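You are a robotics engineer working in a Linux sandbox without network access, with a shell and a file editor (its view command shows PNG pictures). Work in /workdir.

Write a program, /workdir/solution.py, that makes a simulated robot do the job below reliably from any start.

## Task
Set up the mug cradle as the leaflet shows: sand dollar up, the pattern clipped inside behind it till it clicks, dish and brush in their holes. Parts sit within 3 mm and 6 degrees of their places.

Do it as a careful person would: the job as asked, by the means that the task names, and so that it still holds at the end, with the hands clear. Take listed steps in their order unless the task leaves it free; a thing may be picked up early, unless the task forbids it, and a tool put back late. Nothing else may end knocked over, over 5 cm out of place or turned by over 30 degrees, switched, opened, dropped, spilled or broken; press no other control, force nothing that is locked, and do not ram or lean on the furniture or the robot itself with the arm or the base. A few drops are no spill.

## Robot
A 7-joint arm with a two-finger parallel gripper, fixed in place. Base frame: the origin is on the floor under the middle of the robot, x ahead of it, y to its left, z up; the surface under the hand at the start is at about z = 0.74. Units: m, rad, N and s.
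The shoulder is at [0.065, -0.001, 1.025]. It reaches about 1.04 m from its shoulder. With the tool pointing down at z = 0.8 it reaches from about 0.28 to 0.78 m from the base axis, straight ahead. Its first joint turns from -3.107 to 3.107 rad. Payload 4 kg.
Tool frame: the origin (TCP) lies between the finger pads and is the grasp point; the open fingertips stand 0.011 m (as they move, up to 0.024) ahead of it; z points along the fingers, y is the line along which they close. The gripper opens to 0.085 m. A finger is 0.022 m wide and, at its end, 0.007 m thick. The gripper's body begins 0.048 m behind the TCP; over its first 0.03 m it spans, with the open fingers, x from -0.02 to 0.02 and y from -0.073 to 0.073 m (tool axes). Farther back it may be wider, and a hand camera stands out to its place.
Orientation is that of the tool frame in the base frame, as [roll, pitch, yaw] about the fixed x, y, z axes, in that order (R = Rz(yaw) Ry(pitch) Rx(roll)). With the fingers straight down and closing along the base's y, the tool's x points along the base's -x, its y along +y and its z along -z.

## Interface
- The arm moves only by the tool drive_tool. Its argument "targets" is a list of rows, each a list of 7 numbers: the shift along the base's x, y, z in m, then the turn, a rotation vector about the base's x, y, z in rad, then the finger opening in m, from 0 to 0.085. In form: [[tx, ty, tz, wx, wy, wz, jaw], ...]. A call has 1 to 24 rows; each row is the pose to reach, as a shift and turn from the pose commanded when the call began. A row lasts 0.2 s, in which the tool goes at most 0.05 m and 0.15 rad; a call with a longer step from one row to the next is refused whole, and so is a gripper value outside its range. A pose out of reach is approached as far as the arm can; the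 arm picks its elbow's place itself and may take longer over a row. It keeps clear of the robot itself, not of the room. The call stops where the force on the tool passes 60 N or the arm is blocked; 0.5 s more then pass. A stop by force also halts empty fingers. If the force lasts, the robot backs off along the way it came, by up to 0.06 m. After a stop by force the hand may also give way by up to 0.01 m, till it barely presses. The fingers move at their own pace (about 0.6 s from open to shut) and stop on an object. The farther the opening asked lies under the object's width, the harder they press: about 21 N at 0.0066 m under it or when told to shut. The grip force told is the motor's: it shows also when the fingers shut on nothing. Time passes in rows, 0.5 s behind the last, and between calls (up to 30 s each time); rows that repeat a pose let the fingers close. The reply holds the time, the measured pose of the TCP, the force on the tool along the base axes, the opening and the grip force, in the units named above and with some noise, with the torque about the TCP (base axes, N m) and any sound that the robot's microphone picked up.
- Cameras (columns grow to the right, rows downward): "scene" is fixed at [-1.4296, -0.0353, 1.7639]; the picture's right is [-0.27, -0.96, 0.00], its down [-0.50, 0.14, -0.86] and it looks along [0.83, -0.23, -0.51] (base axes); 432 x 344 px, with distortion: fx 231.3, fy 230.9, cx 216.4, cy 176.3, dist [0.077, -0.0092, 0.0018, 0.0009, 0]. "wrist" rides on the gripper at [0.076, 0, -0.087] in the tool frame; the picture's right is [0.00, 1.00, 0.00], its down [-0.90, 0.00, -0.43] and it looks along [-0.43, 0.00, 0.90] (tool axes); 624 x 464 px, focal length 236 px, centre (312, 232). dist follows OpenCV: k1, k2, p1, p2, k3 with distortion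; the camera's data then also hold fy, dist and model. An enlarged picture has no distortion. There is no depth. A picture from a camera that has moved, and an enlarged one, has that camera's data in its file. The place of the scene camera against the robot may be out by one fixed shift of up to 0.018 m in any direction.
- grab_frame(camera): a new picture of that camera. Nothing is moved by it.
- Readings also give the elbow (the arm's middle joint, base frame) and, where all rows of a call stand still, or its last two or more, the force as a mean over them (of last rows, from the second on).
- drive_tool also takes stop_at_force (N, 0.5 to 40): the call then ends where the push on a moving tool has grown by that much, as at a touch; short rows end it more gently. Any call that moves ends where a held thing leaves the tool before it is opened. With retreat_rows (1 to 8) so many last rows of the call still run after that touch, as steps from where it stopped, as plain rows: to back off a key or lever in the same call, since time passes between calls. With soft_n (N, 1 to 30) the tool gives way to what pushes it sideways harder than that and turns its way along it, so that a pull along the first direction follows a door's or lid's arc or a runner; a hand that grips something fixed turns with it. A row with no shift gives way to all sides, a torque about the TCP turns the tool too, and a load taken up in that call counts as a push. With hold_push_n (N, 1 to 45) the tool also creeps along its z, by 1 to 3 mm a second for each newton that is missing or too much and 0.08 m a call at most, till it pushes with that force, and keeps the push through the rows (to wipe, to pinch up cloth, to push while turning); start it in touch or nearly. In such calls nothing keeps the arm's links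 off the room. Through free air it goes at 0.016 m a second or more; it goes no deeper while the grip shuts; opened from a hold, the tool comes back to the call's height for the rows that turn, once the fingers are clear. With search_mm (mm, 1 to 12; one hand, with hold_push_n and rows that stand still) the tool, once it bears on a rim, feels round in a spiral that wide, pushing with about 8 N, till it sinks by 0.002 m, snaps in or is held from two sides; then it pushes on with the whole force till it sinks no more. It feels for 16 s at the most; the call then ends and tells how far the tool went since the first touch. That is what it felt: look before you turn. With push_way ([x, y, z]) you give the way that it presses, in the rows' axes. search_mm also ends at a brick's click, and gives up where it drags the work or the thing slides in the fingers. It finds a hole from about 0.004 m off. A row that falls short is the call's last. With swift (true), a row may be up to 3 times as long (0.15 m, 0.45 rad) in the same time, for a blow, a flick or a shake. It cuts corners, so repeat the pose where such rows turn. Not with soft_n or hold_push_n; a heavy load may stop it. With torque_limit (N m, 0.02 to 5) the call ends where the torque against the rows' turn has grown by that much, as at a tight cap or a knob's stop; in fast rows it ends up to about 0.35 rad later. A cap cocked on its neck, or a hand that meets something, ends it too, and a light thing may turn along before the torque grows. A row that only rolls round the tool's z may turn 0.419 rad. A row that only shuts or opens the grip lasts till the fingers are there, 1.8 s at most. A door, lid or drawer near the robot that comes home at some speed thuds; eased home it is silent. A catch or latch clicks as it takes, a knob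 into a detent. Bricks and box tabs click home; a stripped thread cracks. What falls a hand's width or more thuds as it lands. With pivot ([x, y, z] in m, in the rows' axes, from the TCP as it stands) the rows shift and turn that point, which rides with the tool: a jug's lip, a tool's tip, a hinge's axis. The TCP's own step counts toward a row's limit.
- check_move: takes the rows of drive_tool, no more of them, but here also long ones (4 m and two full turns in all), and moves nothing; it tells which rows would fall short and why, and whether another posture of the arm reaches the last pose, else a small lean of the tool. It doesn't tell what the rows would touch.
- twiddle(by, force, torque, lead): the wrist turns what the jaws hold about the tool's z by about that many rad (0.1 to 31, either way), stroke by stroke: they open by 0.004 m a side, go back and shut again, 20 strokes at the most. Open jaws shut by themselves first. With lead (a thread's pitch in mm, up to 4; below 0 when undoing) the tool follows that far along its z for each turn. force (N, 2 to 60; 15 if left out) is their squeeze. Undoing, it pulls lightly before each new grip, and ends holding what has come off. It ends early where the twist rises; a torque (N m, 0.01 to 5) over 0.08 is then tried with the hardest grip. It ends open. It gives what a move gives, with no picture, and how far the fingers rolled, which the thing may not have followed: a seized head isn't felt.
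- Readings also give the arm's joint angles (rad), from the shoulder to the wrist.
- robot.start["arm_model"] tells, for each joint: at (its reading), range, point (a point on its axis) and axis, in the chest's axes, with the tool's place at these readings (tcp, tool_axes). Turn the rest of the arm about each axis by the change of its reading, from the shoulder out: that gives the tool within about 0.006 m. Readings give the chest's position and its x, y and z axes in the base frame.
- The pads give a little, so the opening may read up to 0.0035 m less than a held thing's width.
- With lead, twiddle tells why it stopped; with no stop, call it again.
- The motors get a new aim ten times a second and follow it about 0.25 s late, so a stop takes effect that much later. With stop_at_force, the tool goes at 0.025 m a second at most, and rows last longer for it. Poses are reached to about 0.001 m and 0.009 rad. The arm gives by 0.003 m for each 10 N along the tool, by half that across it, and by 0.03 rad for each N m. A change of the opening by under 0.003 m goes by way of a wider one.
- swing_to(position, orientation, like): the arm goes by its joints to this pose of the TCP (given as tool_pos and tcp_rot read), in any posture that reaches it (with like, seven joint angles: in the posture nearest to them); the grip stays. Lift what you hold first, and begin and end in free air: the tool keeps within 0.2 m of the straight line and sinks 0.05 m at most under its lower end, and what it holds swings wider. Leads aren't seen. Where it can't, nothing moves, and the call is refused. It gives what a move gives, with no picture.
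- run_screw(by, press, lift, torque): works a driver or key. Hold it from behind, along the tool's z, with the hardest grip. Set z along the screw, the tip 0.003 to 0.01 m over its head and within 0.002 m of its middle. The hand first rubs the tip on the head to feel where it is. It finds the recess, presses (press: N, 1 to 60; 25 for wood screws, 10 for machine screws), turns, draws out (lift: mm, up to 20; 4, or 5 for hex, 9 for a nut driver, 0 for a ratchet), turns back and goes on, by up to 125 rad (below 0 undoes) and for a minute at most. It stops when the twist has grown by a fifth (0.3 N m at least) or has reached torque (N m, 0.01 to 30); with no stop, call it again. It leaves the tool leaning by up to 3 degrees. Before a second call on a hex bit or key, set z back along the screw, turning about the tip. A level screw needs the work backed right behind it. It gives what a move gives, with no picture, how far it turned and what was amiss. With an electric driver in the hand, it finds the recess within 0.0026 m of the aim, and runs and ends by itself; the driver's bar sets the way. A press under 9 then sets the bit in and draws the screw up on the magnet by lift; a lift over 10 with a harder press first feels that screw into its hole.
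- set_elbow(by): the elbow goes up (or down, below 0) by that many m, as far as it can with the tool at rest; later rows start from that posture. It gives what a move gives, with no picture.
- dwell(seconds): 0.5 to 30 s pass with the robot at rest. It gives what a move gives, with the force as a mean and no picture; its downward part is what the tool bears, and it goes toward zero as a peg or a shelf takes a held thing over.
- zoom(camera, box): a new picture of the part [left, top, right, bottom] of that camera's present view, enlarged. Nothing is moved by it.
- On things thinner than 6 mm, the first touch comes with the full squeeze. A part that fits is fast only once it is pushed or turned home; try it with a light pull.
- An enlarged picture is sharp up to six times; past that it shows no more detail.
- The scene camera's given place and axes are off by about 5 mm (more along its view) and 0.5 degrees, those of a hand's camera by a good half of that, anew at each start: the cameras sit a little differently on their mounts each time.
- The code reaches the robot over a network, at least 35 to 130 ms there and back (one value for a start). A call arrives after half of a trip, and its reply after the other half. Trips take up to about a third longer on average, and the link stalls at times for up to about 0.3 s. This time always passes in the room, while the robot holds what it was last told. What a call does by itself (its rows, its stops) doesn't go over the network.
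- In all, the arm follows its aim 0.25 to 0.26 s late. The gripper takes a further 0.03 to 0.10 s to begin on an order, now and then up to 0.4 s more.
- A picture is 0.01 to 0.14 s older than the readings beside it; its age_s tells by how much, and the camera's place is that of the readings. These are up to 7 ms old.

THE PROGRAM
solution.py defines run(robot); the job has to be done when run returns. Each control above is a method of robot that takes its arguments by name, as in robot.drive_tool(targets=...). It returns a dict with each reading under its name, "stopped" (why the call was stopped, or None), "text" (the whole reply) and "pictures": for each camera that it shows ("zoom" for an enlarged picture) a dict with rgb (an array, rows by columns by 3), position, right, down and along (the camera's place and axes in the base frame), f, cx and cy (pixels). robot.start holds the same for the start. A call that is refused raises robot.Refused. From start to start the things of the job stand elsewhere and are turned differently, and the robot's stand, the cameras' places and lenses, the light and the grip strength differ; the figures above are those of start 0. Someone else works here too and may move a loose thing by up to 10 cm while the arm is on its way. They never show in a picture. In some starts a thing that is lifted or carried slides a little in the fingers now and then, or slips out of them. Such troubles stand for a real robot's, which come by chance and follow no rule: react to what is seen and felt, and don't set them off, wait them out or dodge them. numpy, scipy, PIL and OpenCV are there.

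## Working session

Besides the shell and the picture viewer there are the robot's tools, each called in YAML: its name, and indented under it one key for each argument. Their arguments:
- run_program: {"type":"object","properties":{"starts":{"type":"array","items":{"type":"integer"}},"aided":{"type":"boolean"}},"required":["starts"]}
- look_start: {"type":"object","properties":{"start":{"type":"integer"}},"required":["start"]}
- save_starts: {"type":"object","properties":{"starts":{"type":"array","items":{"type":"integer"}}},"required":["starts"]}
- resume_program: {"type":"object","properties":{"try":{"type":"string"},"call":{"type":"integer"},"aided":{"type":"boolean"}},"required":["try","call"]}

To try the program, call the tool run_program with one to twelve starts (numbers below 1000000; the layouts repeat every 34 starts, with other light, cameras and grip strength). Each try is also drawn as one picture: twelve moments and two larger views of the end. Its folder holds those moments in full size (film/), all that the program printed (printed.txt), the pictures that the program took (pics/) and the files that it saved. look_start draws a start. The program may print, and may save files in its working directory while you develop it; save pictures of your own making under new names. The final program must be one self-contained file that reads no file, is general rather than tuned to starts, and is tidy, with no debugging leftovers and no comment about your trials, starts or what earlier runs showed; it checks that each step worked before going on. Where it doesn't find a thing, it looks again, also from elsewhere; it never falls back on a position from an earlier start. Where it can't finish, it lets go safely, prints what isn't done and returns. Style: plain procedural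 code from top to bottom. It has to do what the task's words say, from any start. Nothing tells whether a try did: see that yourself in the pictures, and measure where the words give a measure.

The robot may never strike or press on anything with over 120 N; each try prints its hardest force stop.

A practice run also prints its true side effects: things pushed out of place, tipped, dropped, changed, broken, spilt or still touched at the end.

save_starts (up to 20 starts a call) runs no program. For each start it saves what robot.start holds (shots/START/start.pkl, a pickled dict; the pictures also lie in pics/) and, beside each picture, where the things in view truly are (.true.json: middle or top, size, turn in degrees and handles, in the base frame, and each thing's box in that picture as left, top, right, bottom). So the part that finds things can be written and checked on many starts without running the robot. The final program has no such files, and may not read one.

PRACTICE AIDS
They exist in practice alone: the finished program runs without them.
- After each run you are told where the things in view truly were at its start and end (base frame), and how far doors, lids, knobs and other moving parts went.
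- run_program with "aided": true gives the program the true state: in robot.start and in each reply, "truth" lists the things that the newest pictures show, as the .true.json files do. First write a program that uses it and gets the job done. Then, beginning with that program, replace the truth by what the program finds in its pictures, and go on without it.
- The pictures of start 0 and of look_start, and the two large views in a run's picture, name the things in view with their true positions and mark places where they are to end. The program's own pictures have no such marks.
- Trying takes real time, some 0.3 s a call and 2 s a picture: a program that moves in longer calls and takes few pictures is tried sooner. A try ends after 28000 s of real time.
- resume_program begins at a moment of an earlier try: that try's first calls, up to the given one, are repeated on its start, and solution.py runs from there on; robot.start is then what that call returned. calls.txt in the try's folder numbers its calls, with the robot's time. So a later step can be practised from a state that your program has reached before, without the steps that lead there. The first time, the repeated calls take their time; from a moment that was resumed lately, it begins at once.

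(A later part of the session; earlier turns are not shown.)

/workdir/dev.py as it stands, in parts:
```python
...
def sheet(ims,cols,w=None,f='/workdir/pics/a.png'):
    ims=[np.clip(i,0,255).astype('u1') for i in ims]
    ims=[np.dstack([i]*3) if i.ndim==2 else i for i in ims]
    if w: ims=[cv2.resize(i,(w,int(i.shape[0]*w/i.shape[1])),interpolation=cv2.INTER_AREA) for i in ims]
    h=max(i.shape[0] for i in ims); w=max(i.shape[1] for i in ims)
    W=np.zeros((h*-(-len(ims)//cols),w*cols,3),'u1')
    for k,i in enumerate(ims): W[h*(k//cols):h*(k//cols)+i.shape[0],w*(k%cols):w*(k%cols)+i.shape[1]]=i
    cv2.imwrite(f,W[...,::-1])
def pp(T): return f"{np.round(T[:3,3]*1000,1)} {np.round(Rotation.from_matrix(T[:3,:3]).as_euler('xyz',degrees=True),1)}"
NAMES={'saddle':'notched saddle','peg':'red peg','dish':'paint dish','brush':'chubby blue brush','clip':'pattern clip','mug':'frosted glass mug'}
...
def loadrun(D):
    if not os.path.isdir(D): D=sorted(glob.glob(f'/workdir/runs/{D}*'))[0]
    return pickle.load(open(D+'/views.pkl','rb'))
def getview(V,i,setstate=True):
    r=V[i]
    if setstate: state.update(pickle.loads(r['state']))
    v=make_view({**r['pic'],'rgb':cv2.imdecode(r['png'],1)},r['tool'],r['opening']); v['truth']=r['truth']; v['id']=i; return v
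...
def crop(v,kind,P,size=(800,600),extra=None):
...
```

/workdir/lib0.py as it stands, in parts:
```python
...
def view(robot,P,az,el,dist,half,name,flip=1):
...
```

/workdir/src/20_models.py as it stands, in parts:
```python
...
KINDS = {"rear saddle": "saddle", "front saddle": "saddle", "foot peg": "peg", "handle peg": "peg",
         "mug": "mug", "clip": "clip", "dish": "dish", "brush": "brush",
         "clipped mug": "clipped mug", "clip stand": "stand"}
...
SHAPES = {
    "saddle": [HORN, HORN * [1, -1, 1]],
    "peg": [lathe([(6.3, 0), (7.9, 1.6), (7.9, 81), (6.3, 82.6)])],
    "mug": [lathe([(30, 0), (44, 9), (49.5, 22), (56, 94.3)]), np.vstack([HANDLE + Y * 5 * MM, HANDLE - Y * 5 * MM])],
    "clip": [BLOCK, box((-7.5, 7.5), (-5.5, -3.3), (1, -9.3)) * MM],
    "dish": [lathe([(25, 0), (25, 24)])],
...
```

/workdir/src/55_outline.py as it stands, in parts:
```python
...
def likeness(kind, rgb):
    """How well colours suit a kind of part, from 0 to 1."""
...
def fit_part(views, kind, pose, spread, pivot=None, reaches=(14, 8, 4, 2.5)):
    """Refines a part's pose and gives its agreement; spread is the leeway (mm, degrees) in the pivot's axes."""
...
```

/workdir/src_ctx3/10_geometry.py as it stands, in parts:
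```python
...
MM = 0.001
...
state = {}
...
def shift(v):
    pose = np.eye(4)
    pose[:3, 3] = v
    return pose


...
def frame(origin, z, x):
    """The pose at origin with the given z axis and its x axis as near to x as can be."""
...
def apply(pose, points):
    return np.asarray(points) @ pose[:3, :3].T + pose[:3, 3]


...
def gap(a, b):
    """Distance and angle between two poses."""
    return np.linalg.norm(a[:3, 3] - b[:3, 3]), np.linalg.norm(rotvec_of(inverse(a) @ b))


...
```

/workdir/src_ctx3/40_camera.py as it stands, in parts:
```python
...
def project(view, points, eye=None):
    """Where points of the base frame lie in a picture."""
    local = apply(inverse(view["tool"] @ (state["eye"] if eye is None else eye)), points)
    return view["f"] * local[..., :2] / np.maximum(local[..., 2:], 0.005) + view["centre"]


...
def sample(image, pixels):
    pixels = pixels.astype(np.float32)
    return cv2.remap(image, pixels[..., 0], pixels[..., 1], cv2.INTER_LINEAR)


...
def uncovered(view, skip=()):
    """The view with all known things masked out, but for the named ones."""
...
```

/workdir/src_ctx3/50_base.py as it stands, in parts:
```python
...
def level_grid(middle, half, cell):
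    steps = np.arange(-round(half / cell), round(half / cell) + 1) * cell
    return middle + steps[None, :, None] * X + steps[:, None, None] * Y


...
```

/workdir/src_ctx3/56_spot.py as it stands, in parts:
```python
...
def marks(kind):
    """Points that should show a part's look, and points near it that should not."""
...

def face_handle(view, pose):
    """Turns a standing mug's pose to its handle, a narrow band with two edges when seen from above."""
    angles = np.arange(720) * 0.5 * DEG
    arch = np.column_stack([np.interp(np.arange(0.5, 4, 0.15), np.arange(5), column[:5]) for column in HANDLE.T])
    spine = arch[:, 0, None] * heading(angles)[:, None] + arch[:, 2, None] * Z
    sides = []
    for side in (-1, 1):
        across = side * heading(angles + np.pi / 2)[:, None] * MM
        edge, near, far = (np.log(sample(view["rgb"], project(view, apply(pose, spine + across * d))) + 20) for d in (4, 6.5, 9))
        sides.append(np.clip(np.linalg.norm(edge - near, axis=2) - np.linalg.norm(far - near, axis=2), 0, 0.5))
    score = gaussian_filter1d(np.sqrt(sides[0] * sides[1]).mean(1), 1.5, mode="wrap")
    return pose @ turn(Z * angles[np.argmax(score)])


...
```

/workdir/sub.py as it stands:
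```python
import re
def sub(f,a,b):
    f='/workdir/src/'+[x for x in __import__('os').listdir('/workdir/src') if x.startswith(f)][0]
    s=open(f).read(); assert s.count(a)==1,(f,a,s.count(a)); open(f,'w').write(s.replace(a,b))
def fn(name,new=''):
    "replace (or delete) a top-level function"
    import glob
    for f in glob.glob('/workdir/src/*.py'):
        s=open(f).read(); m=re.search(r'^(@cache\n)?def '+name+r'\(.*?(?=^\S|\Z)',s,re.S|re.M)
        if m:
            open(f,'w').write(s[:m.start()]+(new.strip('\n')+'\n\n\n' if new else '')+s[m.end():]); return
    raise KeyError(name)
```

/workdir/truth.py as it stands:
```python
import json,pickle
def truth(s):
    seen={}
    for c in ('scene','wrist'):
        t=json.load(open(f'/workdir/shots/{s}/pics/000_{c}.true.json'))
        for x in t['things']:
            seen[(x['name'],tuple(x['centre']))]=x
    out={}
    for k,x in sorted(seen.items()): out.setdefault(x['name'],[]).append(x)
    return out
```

```bash
cd /workdir && cat > e.py <<'EOF'
from sub import *
sub('56','''def face_handle(''','''def spot_fallen(views, kind, middle, half):
    """Poses near middle, however tilted, in which a part suits all views best, with their scores."""
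    random = np.random.default_rng(0)
    inside, outside = marks(kind)
    points, centre = np.vstack([inside, outside]), inside.mean(0)
    weights = np.r_[np.full(len(inside), 1 / len(inside)), np.full(len(outside), -0.7 / len(outside))]
    images = [np.where(view["free"] > 0.99, likeness(kind, view["rgb"]), np.float32(0.3)) for view in views]

    def looks(spots):
        return np.array([sample(image, project(view, spots)) for view, image in zip(views, images)])

    def score(places, turns):
        each = looks(places[:, None] + (points - centre) @ turns.transpose(0, 2, 1)) @ weights
        return (each.mean(0) + each.min(0)) / 2

    ground = level_grid(np.r_[middle[:2], state["table"]], half, 4 * MM)
    space = np.vstack([ground + Z * height * MM for height in range(5, 100, 6)])
    seeds = space.reshape(-1, 3)[np.argsort(-looks(space).sum(0).ravel() - 0.3 * random.random(space.size // 3))[:1500]]
    places, turns = np.repeat(seeds, 6, 0), Rotation.random(6 * len(seeds), random).as_matrix()
    keep = np.argsort(-score(places, turns))[:200]
    places, turns = places[keep], turns[keep]
    scores = score(places, turns)
    for stride in np.geomspace(8 * MM, 0.5 * MM, 160):
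        new_places = places + random.normal(0, stride, places.shape)
        new_turns = Rotation.from_rotvec(random.normal(0, 40 * stride, places.shape)).as_matrix() @ turns
        new_scores = score(new_places, new_turns)
        better = new_scores > scores
        places[better], turns[better], scores[better] = new_places[better], new_turns[better], new_scores[better]
    found = []
    for k in np.argsort(-scores):
        pose = frame(places[k], turns[k, :, 2], turns[k, :, 0]) @ shift(-centre)
        if len(found) < 4 and all(gap(pose, other)[0] > 0.015 for _, other in found):
            found.append((scores[k], pose))
    return found


def face_handle(''')
EOF
python3 e.py; cat > t.py <<'EOF'
from dev import *
ims=[]
for R,i,name in (('026_start11',13,'rear saddle'),('026_start11',13,'foot peg'),('026_start7',21,'foot peg'),('026_start4',22,'foot peg'),('031_start3',13,'rear saddle'),('031_start13',17,'front saddle')):
    V=loadrun(R); vs=[getview(V,k) for k in range(i,i+3)]; kind=KINDS[name]
    if R=='026_start11' and kind=='peg': name=max(('foot peg','handle peg'),key=lambda n:state['seen'][n][1,3])
    mid=state['seen'][name][:3,3]; t0=time.time()
    views=[uncovered(view,[o for o in KINDS if o==name or KINDS[o]!=kind]) for view in vs]
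    fits=[]
    for sc,P in spot_fallen(views,kind,mid,0.2):
        Q,sh=fit_part(views,kind,P,(5,5,5,8,8,8)); fits.append((sc+sh,Q)); print(R,kind,f'{sc:.2f} {sh:.2f}',pp(Q))
    Q=max(fits,key=lambda f:f[0])[1]; pts=np.vstack(SHAPES[kind]); w=apply(Q,pts)
    print('   ',f'{time.time()-t0:.0f}s',apply(Q,(pts.min(0)+pts.max(0))/2)*1e3,w[:,2].min()*1e3,[(x['centre'],x['foot_top_z'],x['tilt']) for x in vs[1]['truth'] if x['name']==NAMES[kind] and x['tilt']>10])
    ims+=[crop(v,kind,Q,(215,170)) for v in vs]
sheet(ims,6)
EOF
python3 t.py
```

```text
026_start11 saddle 0.58 0.93 [102.1 669.3 775.6] [86.2 77.8 76.3]
026_start11 saddle 0.57 0.93 [102.1 669.2 775.7] [88.  77.8 78.2]
026_start11 saddle 0.55 0.93 [102.1 669.3 775.5] [ -85.8  -77.8 -104.1]
026_start11 saddle 0.54 0.29 [113.2 663.9 781.1] [-151.7   -1.9  -14.2]
    1s [134.82 663.51 776.04] 757.2684714333171 [([0.135, 0.664, 0.776], [0.758, 0.794], 90)]
026_start11 peg 0.75 0.56 [157.3 656.3 808.3] [149.7 -17.3 108.2]
026_start11 peg 0.75 0.72 [195.2 698.  725.1] [-10.8 -46.5  38.5]
026_start11 peg 0.74 0.62 [137.7 673.1 783.5] [121.4  -9.3  94. ]
026_start11 peg 0.73 0.62 [136.6 675.  780.1] [119.7 -14.4  90. ]
    1s [167.32 685.76 753.01] 720.3472240789469 [([0.152, 0.68, 0.766], [0.755, 0.777], 90)]
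026_start7 peg 0.85 0.85 [513.  314.  772.4] [ 118.3   50.4 -174.7]
026_start7 peg 0.84 0.86 [536.3 389.1 747.4] [-71.7 -15.1 157.9]
026_start7 peg 0.69 0.85 [513.1 314.  771.9] [108.1  16.8 168.2]
026_start7 peg 0.68 0.88 [513.2 314.1 772.2] [ 118.3   50.5 -174.5]
    1s [524.65 351.54 759.9 ] 740.3325938603413 [([0.525, 0.351, 0.76], [0.738, 0.782], 72)]
026_start4 peg 0.87 0.90 [339.1 748.4 747.2] [ -89.8   -0.5 -122.2]
026_start4 peg 0.85 0.90 [409.  704.4 747.5] [  90.2   24.7 -122.1]
026_start4 peg 0.80 0.87 [409.5 705.2 743.9] [  87.    21.5 -122.5]
026_start4 peg 0.79 0.90 [339.1 748.4 747.4] [ -90.1    6.9 -122.2]
    1s [374.05 726.41 747.31] 739.2937154571094 [([0.374, 0.726, 0.748], [0.74, 0.756], 90)]
031_start3 saddle 0.59 0.86 [287.5 424.9 765.6] [ -35.3  -89.2 -176.1]
031_start3 saddle 0.58 0.34 [297.4 437.3 754.9] [-10.9  77.8 -59.4]
031_start3 saddle 0.57 0.30 [298.5 421.5 775.5] [-148.9   -2.1  -72.7]
031_start3 saddle 0.56 0.50 [303.5 437.8 762.3] [-179.9  -23.3  -50.6]
    1s [315.89 407.55 765.93] 759.1877288295325 [([0.316, 0.407, 0.766], [0.76, 0.772], 90)]
031_start13 saddle 0.68 0.93 [ 62.1 708.3 764. ] [176.8 -89.3 109.1]
031_start13 saddle 0.62 0.92 [ 62.1 708.3 763.9] [-176.6   89.4  -70.7]
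031_start13 saddle 0.59 0.93 [ 62.1 708.3 764.1] [177.7 -89.2 108.2]
031_start13 saddle 0.58 0.23 [ 19.7 719.8 801.3] [137.5 -23.9  67.3]
    1s [ 53.01 740.28 763.59] 757.2668351463797 [([0.053, 0.74, 0.764], [0.758, 0.77], 90)]
```

View /workdir/pics/a.png

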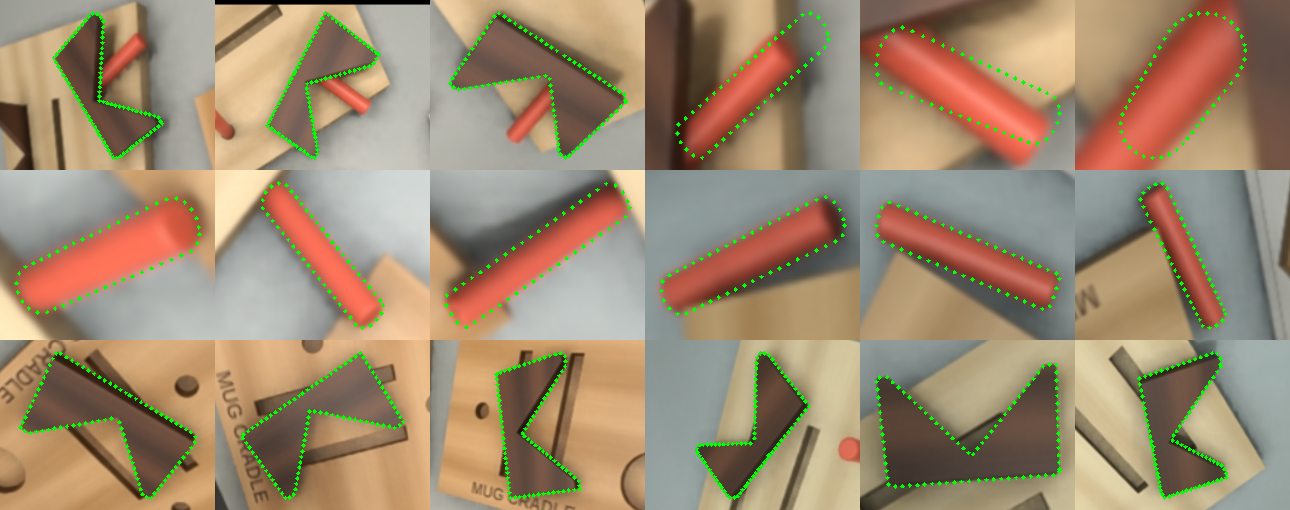

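```bash
cd /workdir && wc -l src/* && cat src/10_geometry.py src/20_models.py src/30_arm.py
```

```text
  105 src/10_geometry.py
  103 src/20_models.py
  160 src/30_arm.py
  146 src/40_camera.py
   77 src/50_base.py
  127 src/55_outline.py
  129 src/56_spot.py
  139 src/60_travel.py
  144 src/65_survey.py
  114 src/70_grips.py
  339 src/80_steps.py
 1583 total
"""Sets up the glass painting cradle: saddles, pegs, mug, pattern clip, dish and brush.

Poses are 4 x 4 matrices in the robot's base frame; lengths are in metres.
"""
from functools import cache

import cv2
import numpy as np
from scipy.ndimage import gaussian_filter1d
from scipy.spatial import ConvexHull
from scipy.spatial.transform import Rotation

MM = 0.001
DEG = np.pi / 180
X, Y, Z = np.eye(3)
TABLE = 0.74
WIDE = 0.085
MAST = np.array([[(-0.075, 0.145, 0.7), (-0.025, 0.195, 1.6)], [(-0.06, 0.07, 1.49), (0.05, 0.27, 1.62)]])

state = {}


class Trouble(Exception):
    """A step did not work out."""


# ---------------------------------------------------------------- geometry

def unit(v):
    return v / (np.linalg.norm(v, axis=-1, keepdims=True) + 1e-12)


def ramp(value, low, high):
    return np.clip((value - low) / (high - low), 0, 1)


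def shift(v):
    pose = np.eye(4)
    pose[:3, 3] = v
    return pose


def turn(rotvec):
    pose = np.eye(4)
    pose[:3, :3] = cv2.Rodrigues(np.asarray(rotvec, float))[0]
    return pose


def rotvec_of(pose):
    return Rotation.from_matrix(pose[:3, :3]).as_rotvec()


def frame(origin, z, x):
    """The pose at origin with the given z axis and its x axis as near to x as can be."""
    z = unit(np.asarray(z, float))
    x = unit(x - z * (x @ z))
    pose = shift(origin)
    pose[:3, :3] = np.column_stack([x, np.cross(z, x), z])
    return pose


def inverse(pose):
    return np.linalg.inv(pose)


def apply(pose, points):
    return np.asarray(points) @ pose[:3, :3].T + pose[:3, 3]


def heading(angle):
    return np.stack([np.cos(angle), np.sin(angle), np.zeros_like(angle)], -1)


def bearing(v):
    return np.arctan2(v[1], v[0])


def angle_between(a, b):
    return np.arccos(np.clip(unit(a) @ unit(b), -1, 1))


def gap(a, b):
    """Distance and angle between two poses."""
    return np.linalg.norm(a[:3, 3] - b[:3, 3]), np.linalg.norm(rotvec_of(inverse(a) @ b))


def ring(radius, z, count=36):
    return heading(np.arange(count) * 2 * np.pi / count) * radius + Z * z


def box(xs, ys, zs):
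    return np.array([[x, y, z] for x in xs for y in ys for z in zs], float)


def box_distances(boxes, points):
    """For each box, given by its low and high corner, the distance to the nearest of the points."""
    outside = np.maximum(np.maximum(boxes[:, None, 0] - points, points - boxes[:, None, 1]), 0)
    return np.sqrt(np.min(np.sum(outside ** 2, 2), 1))


def lathe(profile):
    """The points of a round convex body from (radius, height) pairs in mm."""
    return np.vstack([ring(r, z) for r, z in profile]) * MM


# ---------------------------------------------------------------- the kit

KINDS = {"rear saddle": "saddle", "front saddle": "saddle", "foot peg": "peg", "handle peg": "peg",
         "mug": "mug", "clip": "clip", "dish": "dish", "brush": "brush",
         "clipped mug": "clipped mug", "clip stand": "stand"}
PARTS = list(KINDS)[:8]
MUGS = ("mug", "clipped mug")

# The cradle's frame lies in the middle of the base's top face; the mug's mouth faces +x.
BASE_HALF = np.array([134.6, 104.6]) * MM
BASE_THICK = 20 * MM
BOARD_THICK = 18 * MM
STAND_HEIGHT = 98.3 * MM
WOOD = np.array([213, 165, 112])
HOLE_DEPTH = 10 * MM
SLOT_HALF = np.array([6.7, 60.6]) * MM
HOLES = {name: np.array([x, y, 0]) * MM for name, x, y in (
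    ("rear saddle", -52, -12), ("front saddle", -0.1, -12), ("foot peg", -92, -12),
    ("handle peg", -17.6, 77.5), ("dish", 87.8, -49.9), ("brush", 97.8, 60))}
BORES = {"peg": 8.6 * MM, "dish": 25.7 * MM, "brush": 6.8 * MM}

# The mug's frame lies in its foot, with x to the handle and y to the sand dollar.
RIM_RADIUS = 54.4 * MM
MUG_HEIGHT = 94.3 * MM
TAPER = 5 * DEG
HANDLE = np.array([[x, 0, z] for x, z in ((57, 80), (65, 83), (75, 84), (84, 78), (90, 67), (89.5, 55),
                                          (85, 44), (77, 35), (67, 29), (55, 25))]) * MM
# Half outlines of the sand dollar and the pattern card: the way round the wall, and the depth under the rim.
EMBLEM = np.array([(0, 58), (7, 55.3), (14, 50), (20, 42.5), (21.2, 38), (20.5, 29), (17.5, 22), (14, 16.5)]) * MM
CARD = np.array([(0, 61.5), (26.5, 61.5), (29.4, 3.6), (9, 3.6)]) * MM

# The clip's frame lies under its block, with y to the card's hollow side; this is its place on the mug.
CLIP_SEAT = shift([0, RIM_RADIUS, MUG_HEIGHT]) @ turn(Z * np.pi)
# It goes on a little high and tipped, so that its card guides the rim in between its legs.
CLIP_ENTRY = shift(-Y * 2.2 * MM) @ turn(X * 3 * DEG)
# Pushing it home moves the mug back by about this much.
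PUSH_ROOM = 3 * MM
SEATS = {name: shift(middle - Z * HOLE_DEPTH) for name, middle in HOLES.items()}
SEATS["mug"] = SEATS["clipped mug"] = frame(np.array([-82.7, -12, 72.4]) * MM, [np.cos(7 * DEG), 0, np.sin(7 * DEG)], Y)

# Each shape is a list of convex pieces, with z up as the part stands on its board.
HORN = np.array([[x, y, z] for x in (-5.9, 5.9)
                 for y, z in ((0, 0), (59.7, 0), (59.7, 66.5), (52.1, 66.5), (0, 14.3))]) * MM
BLOCK = np.vstack([(np.array([6, 5.4, 7]) + 2 * unit(box((0, 1), (0, 1), (0, 1))[1:])) * corner + Z * 9
                   for corner in box((-1, 1), (-1, 1), (-1, 1))]) * MM
SHAPES = {
    "saddle": [HORN, HORN * [1, -1, 1]],
    "peg": [lathe([(6.3, 0), (7.9, 1.6), (7.9, 81), (6.3, 82.6)])],
    "mug": [lathe([(30, 0), (44, 9), (49.5, 22), (56, 94.3)]), np.vstack([HANDLE + Y * 5 * MM, HANDLE - Y * 5 * MM])],
    "clip": [BLOCK, box((-7.5, 7.5), (-5.5, -3.3), (1, -9.3)) * MM],
    "dish": [lathe([(25, 0), (25, 24)])],
    "brush": [lathe([(6, 0), (6, 85), (5.5, 102)]), lathe([(4, 124), (4.7, 133), (3.6, 142), (0.6, 150)])],
    "stand": [box((-12, 12), (-2, 2), (0, -80)) * MM],
}
SHAPES["clipped mug"] = SHAPES["mug"] + [apply(CLIP_SEAT, BLOCK)]
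# These pieces take up room but are not of the part's colour.
TRIMS = {"clip": [np.vstack([box((-28, 28), (11, 16), (-4, -62)), box((-8, 8), (3,), (-4, -62))]) * MM],
         "brush": [lathe([(5.4, 102), (4.4, 124)])]}
WIDTHS = {"saddle": 0.012, "peg": 0.016, "mug": 0.006, "clip": 0.016, "clipped mug": 0.016, "dish": 0.05, "brush": 0.012}
OPENINGS = {"saddle": 0.036, "peg": 0.045, "mug": 0.025, "clip": 0.04, "clipped mug": 0.04, "dish": 0.072, "brush": 0.045}
# How many turns about its z leave a part looking the same.
SYMMETRY = {"saddle": 2, "peg": 18, "mug": 1, "clip": 1, "clipped mug": 1, "dish": 18, "brush": 18}
# How a loose part may rest: the height of its frame over the table, and its tilt about x.
RESTS = {kind: [shift(Z * height * MM) @ turn(X * tilt * DEG) for height, tilt in rests] for kind, rests in {
    "saddle": [(6, 0), (18, 0)], "peg": [(6, 0), (18, 0)], "brush": [(6, 0), (18, 0)], "mug": [(18, 0), (0, 0)],
    "dish": [(18, 0), (10, 0), (0, 0)], "clip": [(98.2, -5.7), (79.4, 2), (61.4, 2)]}.items()}


def body(kind):
    return SHAPES[kind] + TRIMS.get(kind, [])


def depth_outside(pieces, points):
    """How far points lie outside a shape; below zero inside it."""
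    planes = [ConvexHull(piece).equations for piece in pieces]
    return np.min([(points @ p[:, :3].T + p[:, 3]).max(1) for p in planes], 0)


def lattice(pieces, spacing, margin):
    """Evenly spaced points through the box round a shape."""
    low, high = np.vstack(pieces).min(0) - margin, np.vstack(pieces).max(0) + margin
    return box(*[np.linspace(a, b, int((b - a) / spacing) + 2) for a, b in zip(low, high)])


@cache
def surface_points(kind):
    """Points spread over a part, to keep the arm clear of it."""
    points = lattice(body(kind), 9 * MM, 0)
    return np.vstack([points[abs(depth_outside(body(kind), points) + 2 * MM) < 2.5 * MM]]
                     + [piece[::3] if len(piece) > 30 else piece for piece in body(kind)])


def wall_edges(half, radius):
    """Points round a figure on a wall with that radius at the rim, directions out of it, and the wall's normals."""
    length = np.r_[0, np.cumsum(np.linalg.norm(np.diff(half, axis=0), axis=1))]
    half = np.column_stack([np.interp(np.arange(0.7 * MM, length[-1], 1.5 * MM), length, column) for column in half.T])
    way, depth = np.vstack([half[::-1] * [-1, 1], half]).T
    radius = radius - depth * TAPER
    facing = heading(np.pi / 2 - way / radius)
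    points = facing * radius[:, None] + Z * (MUG_HEIGHT - depth[:, None])
    return points, unit(np.cross(facing, np.gradient(points, axis=0))), facing


# ---------------------------------------------------------------- the arm

def forward(joints):
    """The tool's pose, and a point on each joint's axis with that axis."""
    model = state["arm"]
    chain, points, axes = state["chest"], [], []
    for point, axis, angle in zip(model["point"], model["axis"], joints - model["at"]):
        points.append(apply(chain, point))
        axes.append(chain[:3, :3] @ axis)
        link = turn(axis * angle)
        link[:3, 3] = point - link[:3, :3] @ point
        chain = chain @ link
    return chain @ model["tool"], np.array(points), np.array(axes)


def solve_joints(pose, seed):
    """Joint angles near the seed that reach the pose, or None."""
    low, high = state["arm"]["range"].T
    weight = np.array([1, 1, 0.4, 1, 1, 1, 1])
    joints = np.array(seed, float)
    for _ in range(40):
        tool, points, axes = forward(joints)
        error = np.r_[pose[:3, 3] - tool[:3, 3], 0.3 * rotvec_of(pose @ inverse(tool))]
        if np.linalg.norm(error) < 0.3 * MM:
            return joints
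        jacobian = np.vstack([np.cross(axes, tool[:3, 3] - points).T, 0.3 * axes.T]) * weight
        step = weight * (jacobian.T @ np.linalg.solve(jacobian @ jacobian.T + 1e-4 * np.eye(6), error))
        joints = np.clip(joints + step * min(1, 0.5 / abs(step).max()), low + 0.08, high - 0.08)
    return None


def strain(joints):
    """How near a posture is to the joints' ends, a low elbow, a straight wrist or the robot's own mast."""
    low, high = state["arm"]["range"].T
    points = forward(joints)[1]
    room = box_distances(MAST, np.vstack([points[2], np.linspace(points[3], points[5], 5), points[6]])).min()
    return (np.sum(((2 * joints - low - high) / (high - low)) ** 8) + joints[2] ** 2 + np.exp(-(joints[5] / 0.3) ** 2)
            + (max(0.1 - room, 0) / 0.035) ** 2)


def postures(pose):
    """The elbow-up postures that reach a pose, the easiest first."""
    wrist = pose[:3, 3] - 0.31 * pose[:3, 2] - state["shoulder"]
    bend = np.arccos(np.clip((wrist @ wrist - 0.421 ** 2 - 0.314 ** 2) / (2 * 0.421 * 0.314), -0.8, 0.98))
    lean = angle_between(wrist, Z) - np.arctan2(0.314 * np.sin(bend), 0.421 + 0.314 * np.cos(bend))
    seed = np.array([bearing(wrist), lean, 0, bend, 0, 0, 0])
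    tool, _, axes = forward(seed)
    local = frame(np.zeros(3), axes[4], np.cross(axes[5], axes[4]))
    a, b, c = Rotation.from_matrix((inverse(local) @ pose @ inverse(tool) @ local)[:3, :3]).as_euler("ZYZ")
    c *= np.sign(axes[4] @ axes[6])
    found = []
    for angles in ([a, b, c], [a + np.pi, -b, c + np.pi]):
        seed[4:] = (np.array(angles) + np.pi) % (2 * np.pi) - np.pi
        joints = solve_joints(pose, seed)
        if joints is not None:
            found.append(joints)
    return sorted(found, key=strain)


def eased(tool):
    """The pose, leaned about its TCP as far as is needed to keep the elbow bent."""
    axis = unit(np.cross(Z, tool[:3, :3].T @ (tool[:3, 3] - state["shoulder"])))
    for _ in range(25):
        if np.linalg.norm(apply(tool, -0.31 * Z) - state["shoulder"]) > 0.724:
            tool = tool @ turn(axis * DEG)
    return tool


def note(reply):
    """Keeps the readings of a reply."""
    tool = shift(reply["tool_pos"])
    tool[:3, :3] = Rotation.from_euler("xyz", reply["tcp_rot"]).as_matrix()
    state.update(tool=tool, joints=np.array(reply["joint angles"]), opening=reply["opening"],
                 force=np.array(reply.get("mean force", reply["contact_force"])))
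    sound = str(reply.get("heard"))
    if "snap" in sound or "pop" in sound:
        state["clicked"] = sound.rfind("snap") > sound.rfind("pop")
    return reply


def check_hold(reply):
    name = state["held"]
    if name and (reply["opening"] < WIDTHS[KINDS[name]] * 0.5 or "left the tool" in reply["text"]):
        state["seen"][name] = state["tool"] @ state["grip"]
        state["lost"].add(name)
        state.update(held=None, aim=state["tool"] if reply["stopped"] else state["aim"])
        raise Trouble(f"the {name} slipped out of the fingers")


def point_of_stop(poses):
    """The commanded pose after a stop: on the line of the rows, as far along as the tool got."""
    fine = [pose for a, b in zip(poses, poses[1:]) for pose in line(a, b, 0.5 * MM)]
    nearest = min(fine, key=lambda pose: gap(pose, state["tool"]) @ np.array([1, 0.1]))
    return nearest if gap(nearest, state["tool"]) @ np.array([1, 0.1]) < 4 * MM else state["tool"]


def drive(robot, poses, **options):
    """Drives the tool through the poses, one to a row; ends early where a call is stopped."""
    for first in range(0, len(poses), 24):
        part, aim = poses[first:first + 24], state["aim"]
        rows = [np.r_[p[:3, 3] - aim[:3, 3], rotvec_of(p @ inverse(aim)), state["jaw"]].tolist() for p in part]
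        reply = note(robot.drive_tool(targets=rows, **options))
        astray = reply["stopped"] or "out of reach" in reply["text"]
        state["aim"] = point_of_stop([aim] + part) if astray else part[-1]
        check_hold(reply)
        if astray:
            break
    return reply


def line(start, end, step=0.04):
    """Poses along the straight way from start to end."""
    distance, angle = gap(start, end)
    count = max(1, int(np.ceil(max(distance / step, angle / 0.13))))
    twist = rotvec_of(inverse(start) @ end)
    return [shift((end[:3, 3] - start[:3, 3]) * k) @ start @ turn(twist * k) for k in np.arange(1, count + 1) / count]


def move(robot, pose, step=0.04, **options):
    return drive(robot, line(state["aim"], pose, step), **options)


def arrive(robot, pose, step=0.02):
    """Moves in free air and lets the arm come to rest."""
    return drive(robot, line(state["aim"], pose, step) + [pose] * 2)


def feel(robot, pose, force=5, step=0.005):
    """Moves until the pose is reached or something is touched; tells whether it was."""
    return bool(move(robot, pose, step, stop_at_force=force)["stopped"])


def true_aim(pose):
    """The pose to ask for so that the tool, with the error that it has now, reaches one close by."""
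    return state["aim"] @ inverse(state["tool"]) @ pose


def set_jaw(robot, opening, rows=2):
    state["jaw"] = opening
    return drive(robot, [state["aim"]] * rows)


def begin(robot):
    start = robot.start
    model = {key: np.array(start["arm_model"][key], float) for key in ("at", "range", "point", "axis", "tcp", "tool_axes")}
    model["axis"] = unit(model["axis"])
    model["tool"] = frame(model["tcp"], model["tool_axes"][2], model["tool_axes"][0])
    axes = np.array(start["chest axes"], float)
    state.clear()
    state.update(arm=model, chest=frame(start["chest position"], axes[2], axes[0]), jaw=WIDE, table=TABLE,
                 seen={}, lost=set(PARTS), held=None, clicked=False)
    state["shoulder"] = apply(state["chest"], [*model["point"][0, :2], model["point"][1, 2]])
    note(start)
    state["aim"] = state["tool"]
    picture = start["pictures"].get("wrist") or robot.grab_frame(camera="wrist")["pictures"]["wrist"]
    state["lens"] = {"f": picture["f"], "centre": np.array([picture["cx"], picture["cy"]]),
                     "size": np.array(picture["rgb"].shape[1::-1])}
    state["eye"] = inverse(state["tool"]) @ frame(picture["position"], picture["along"], np.array(picture["right"]))
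```

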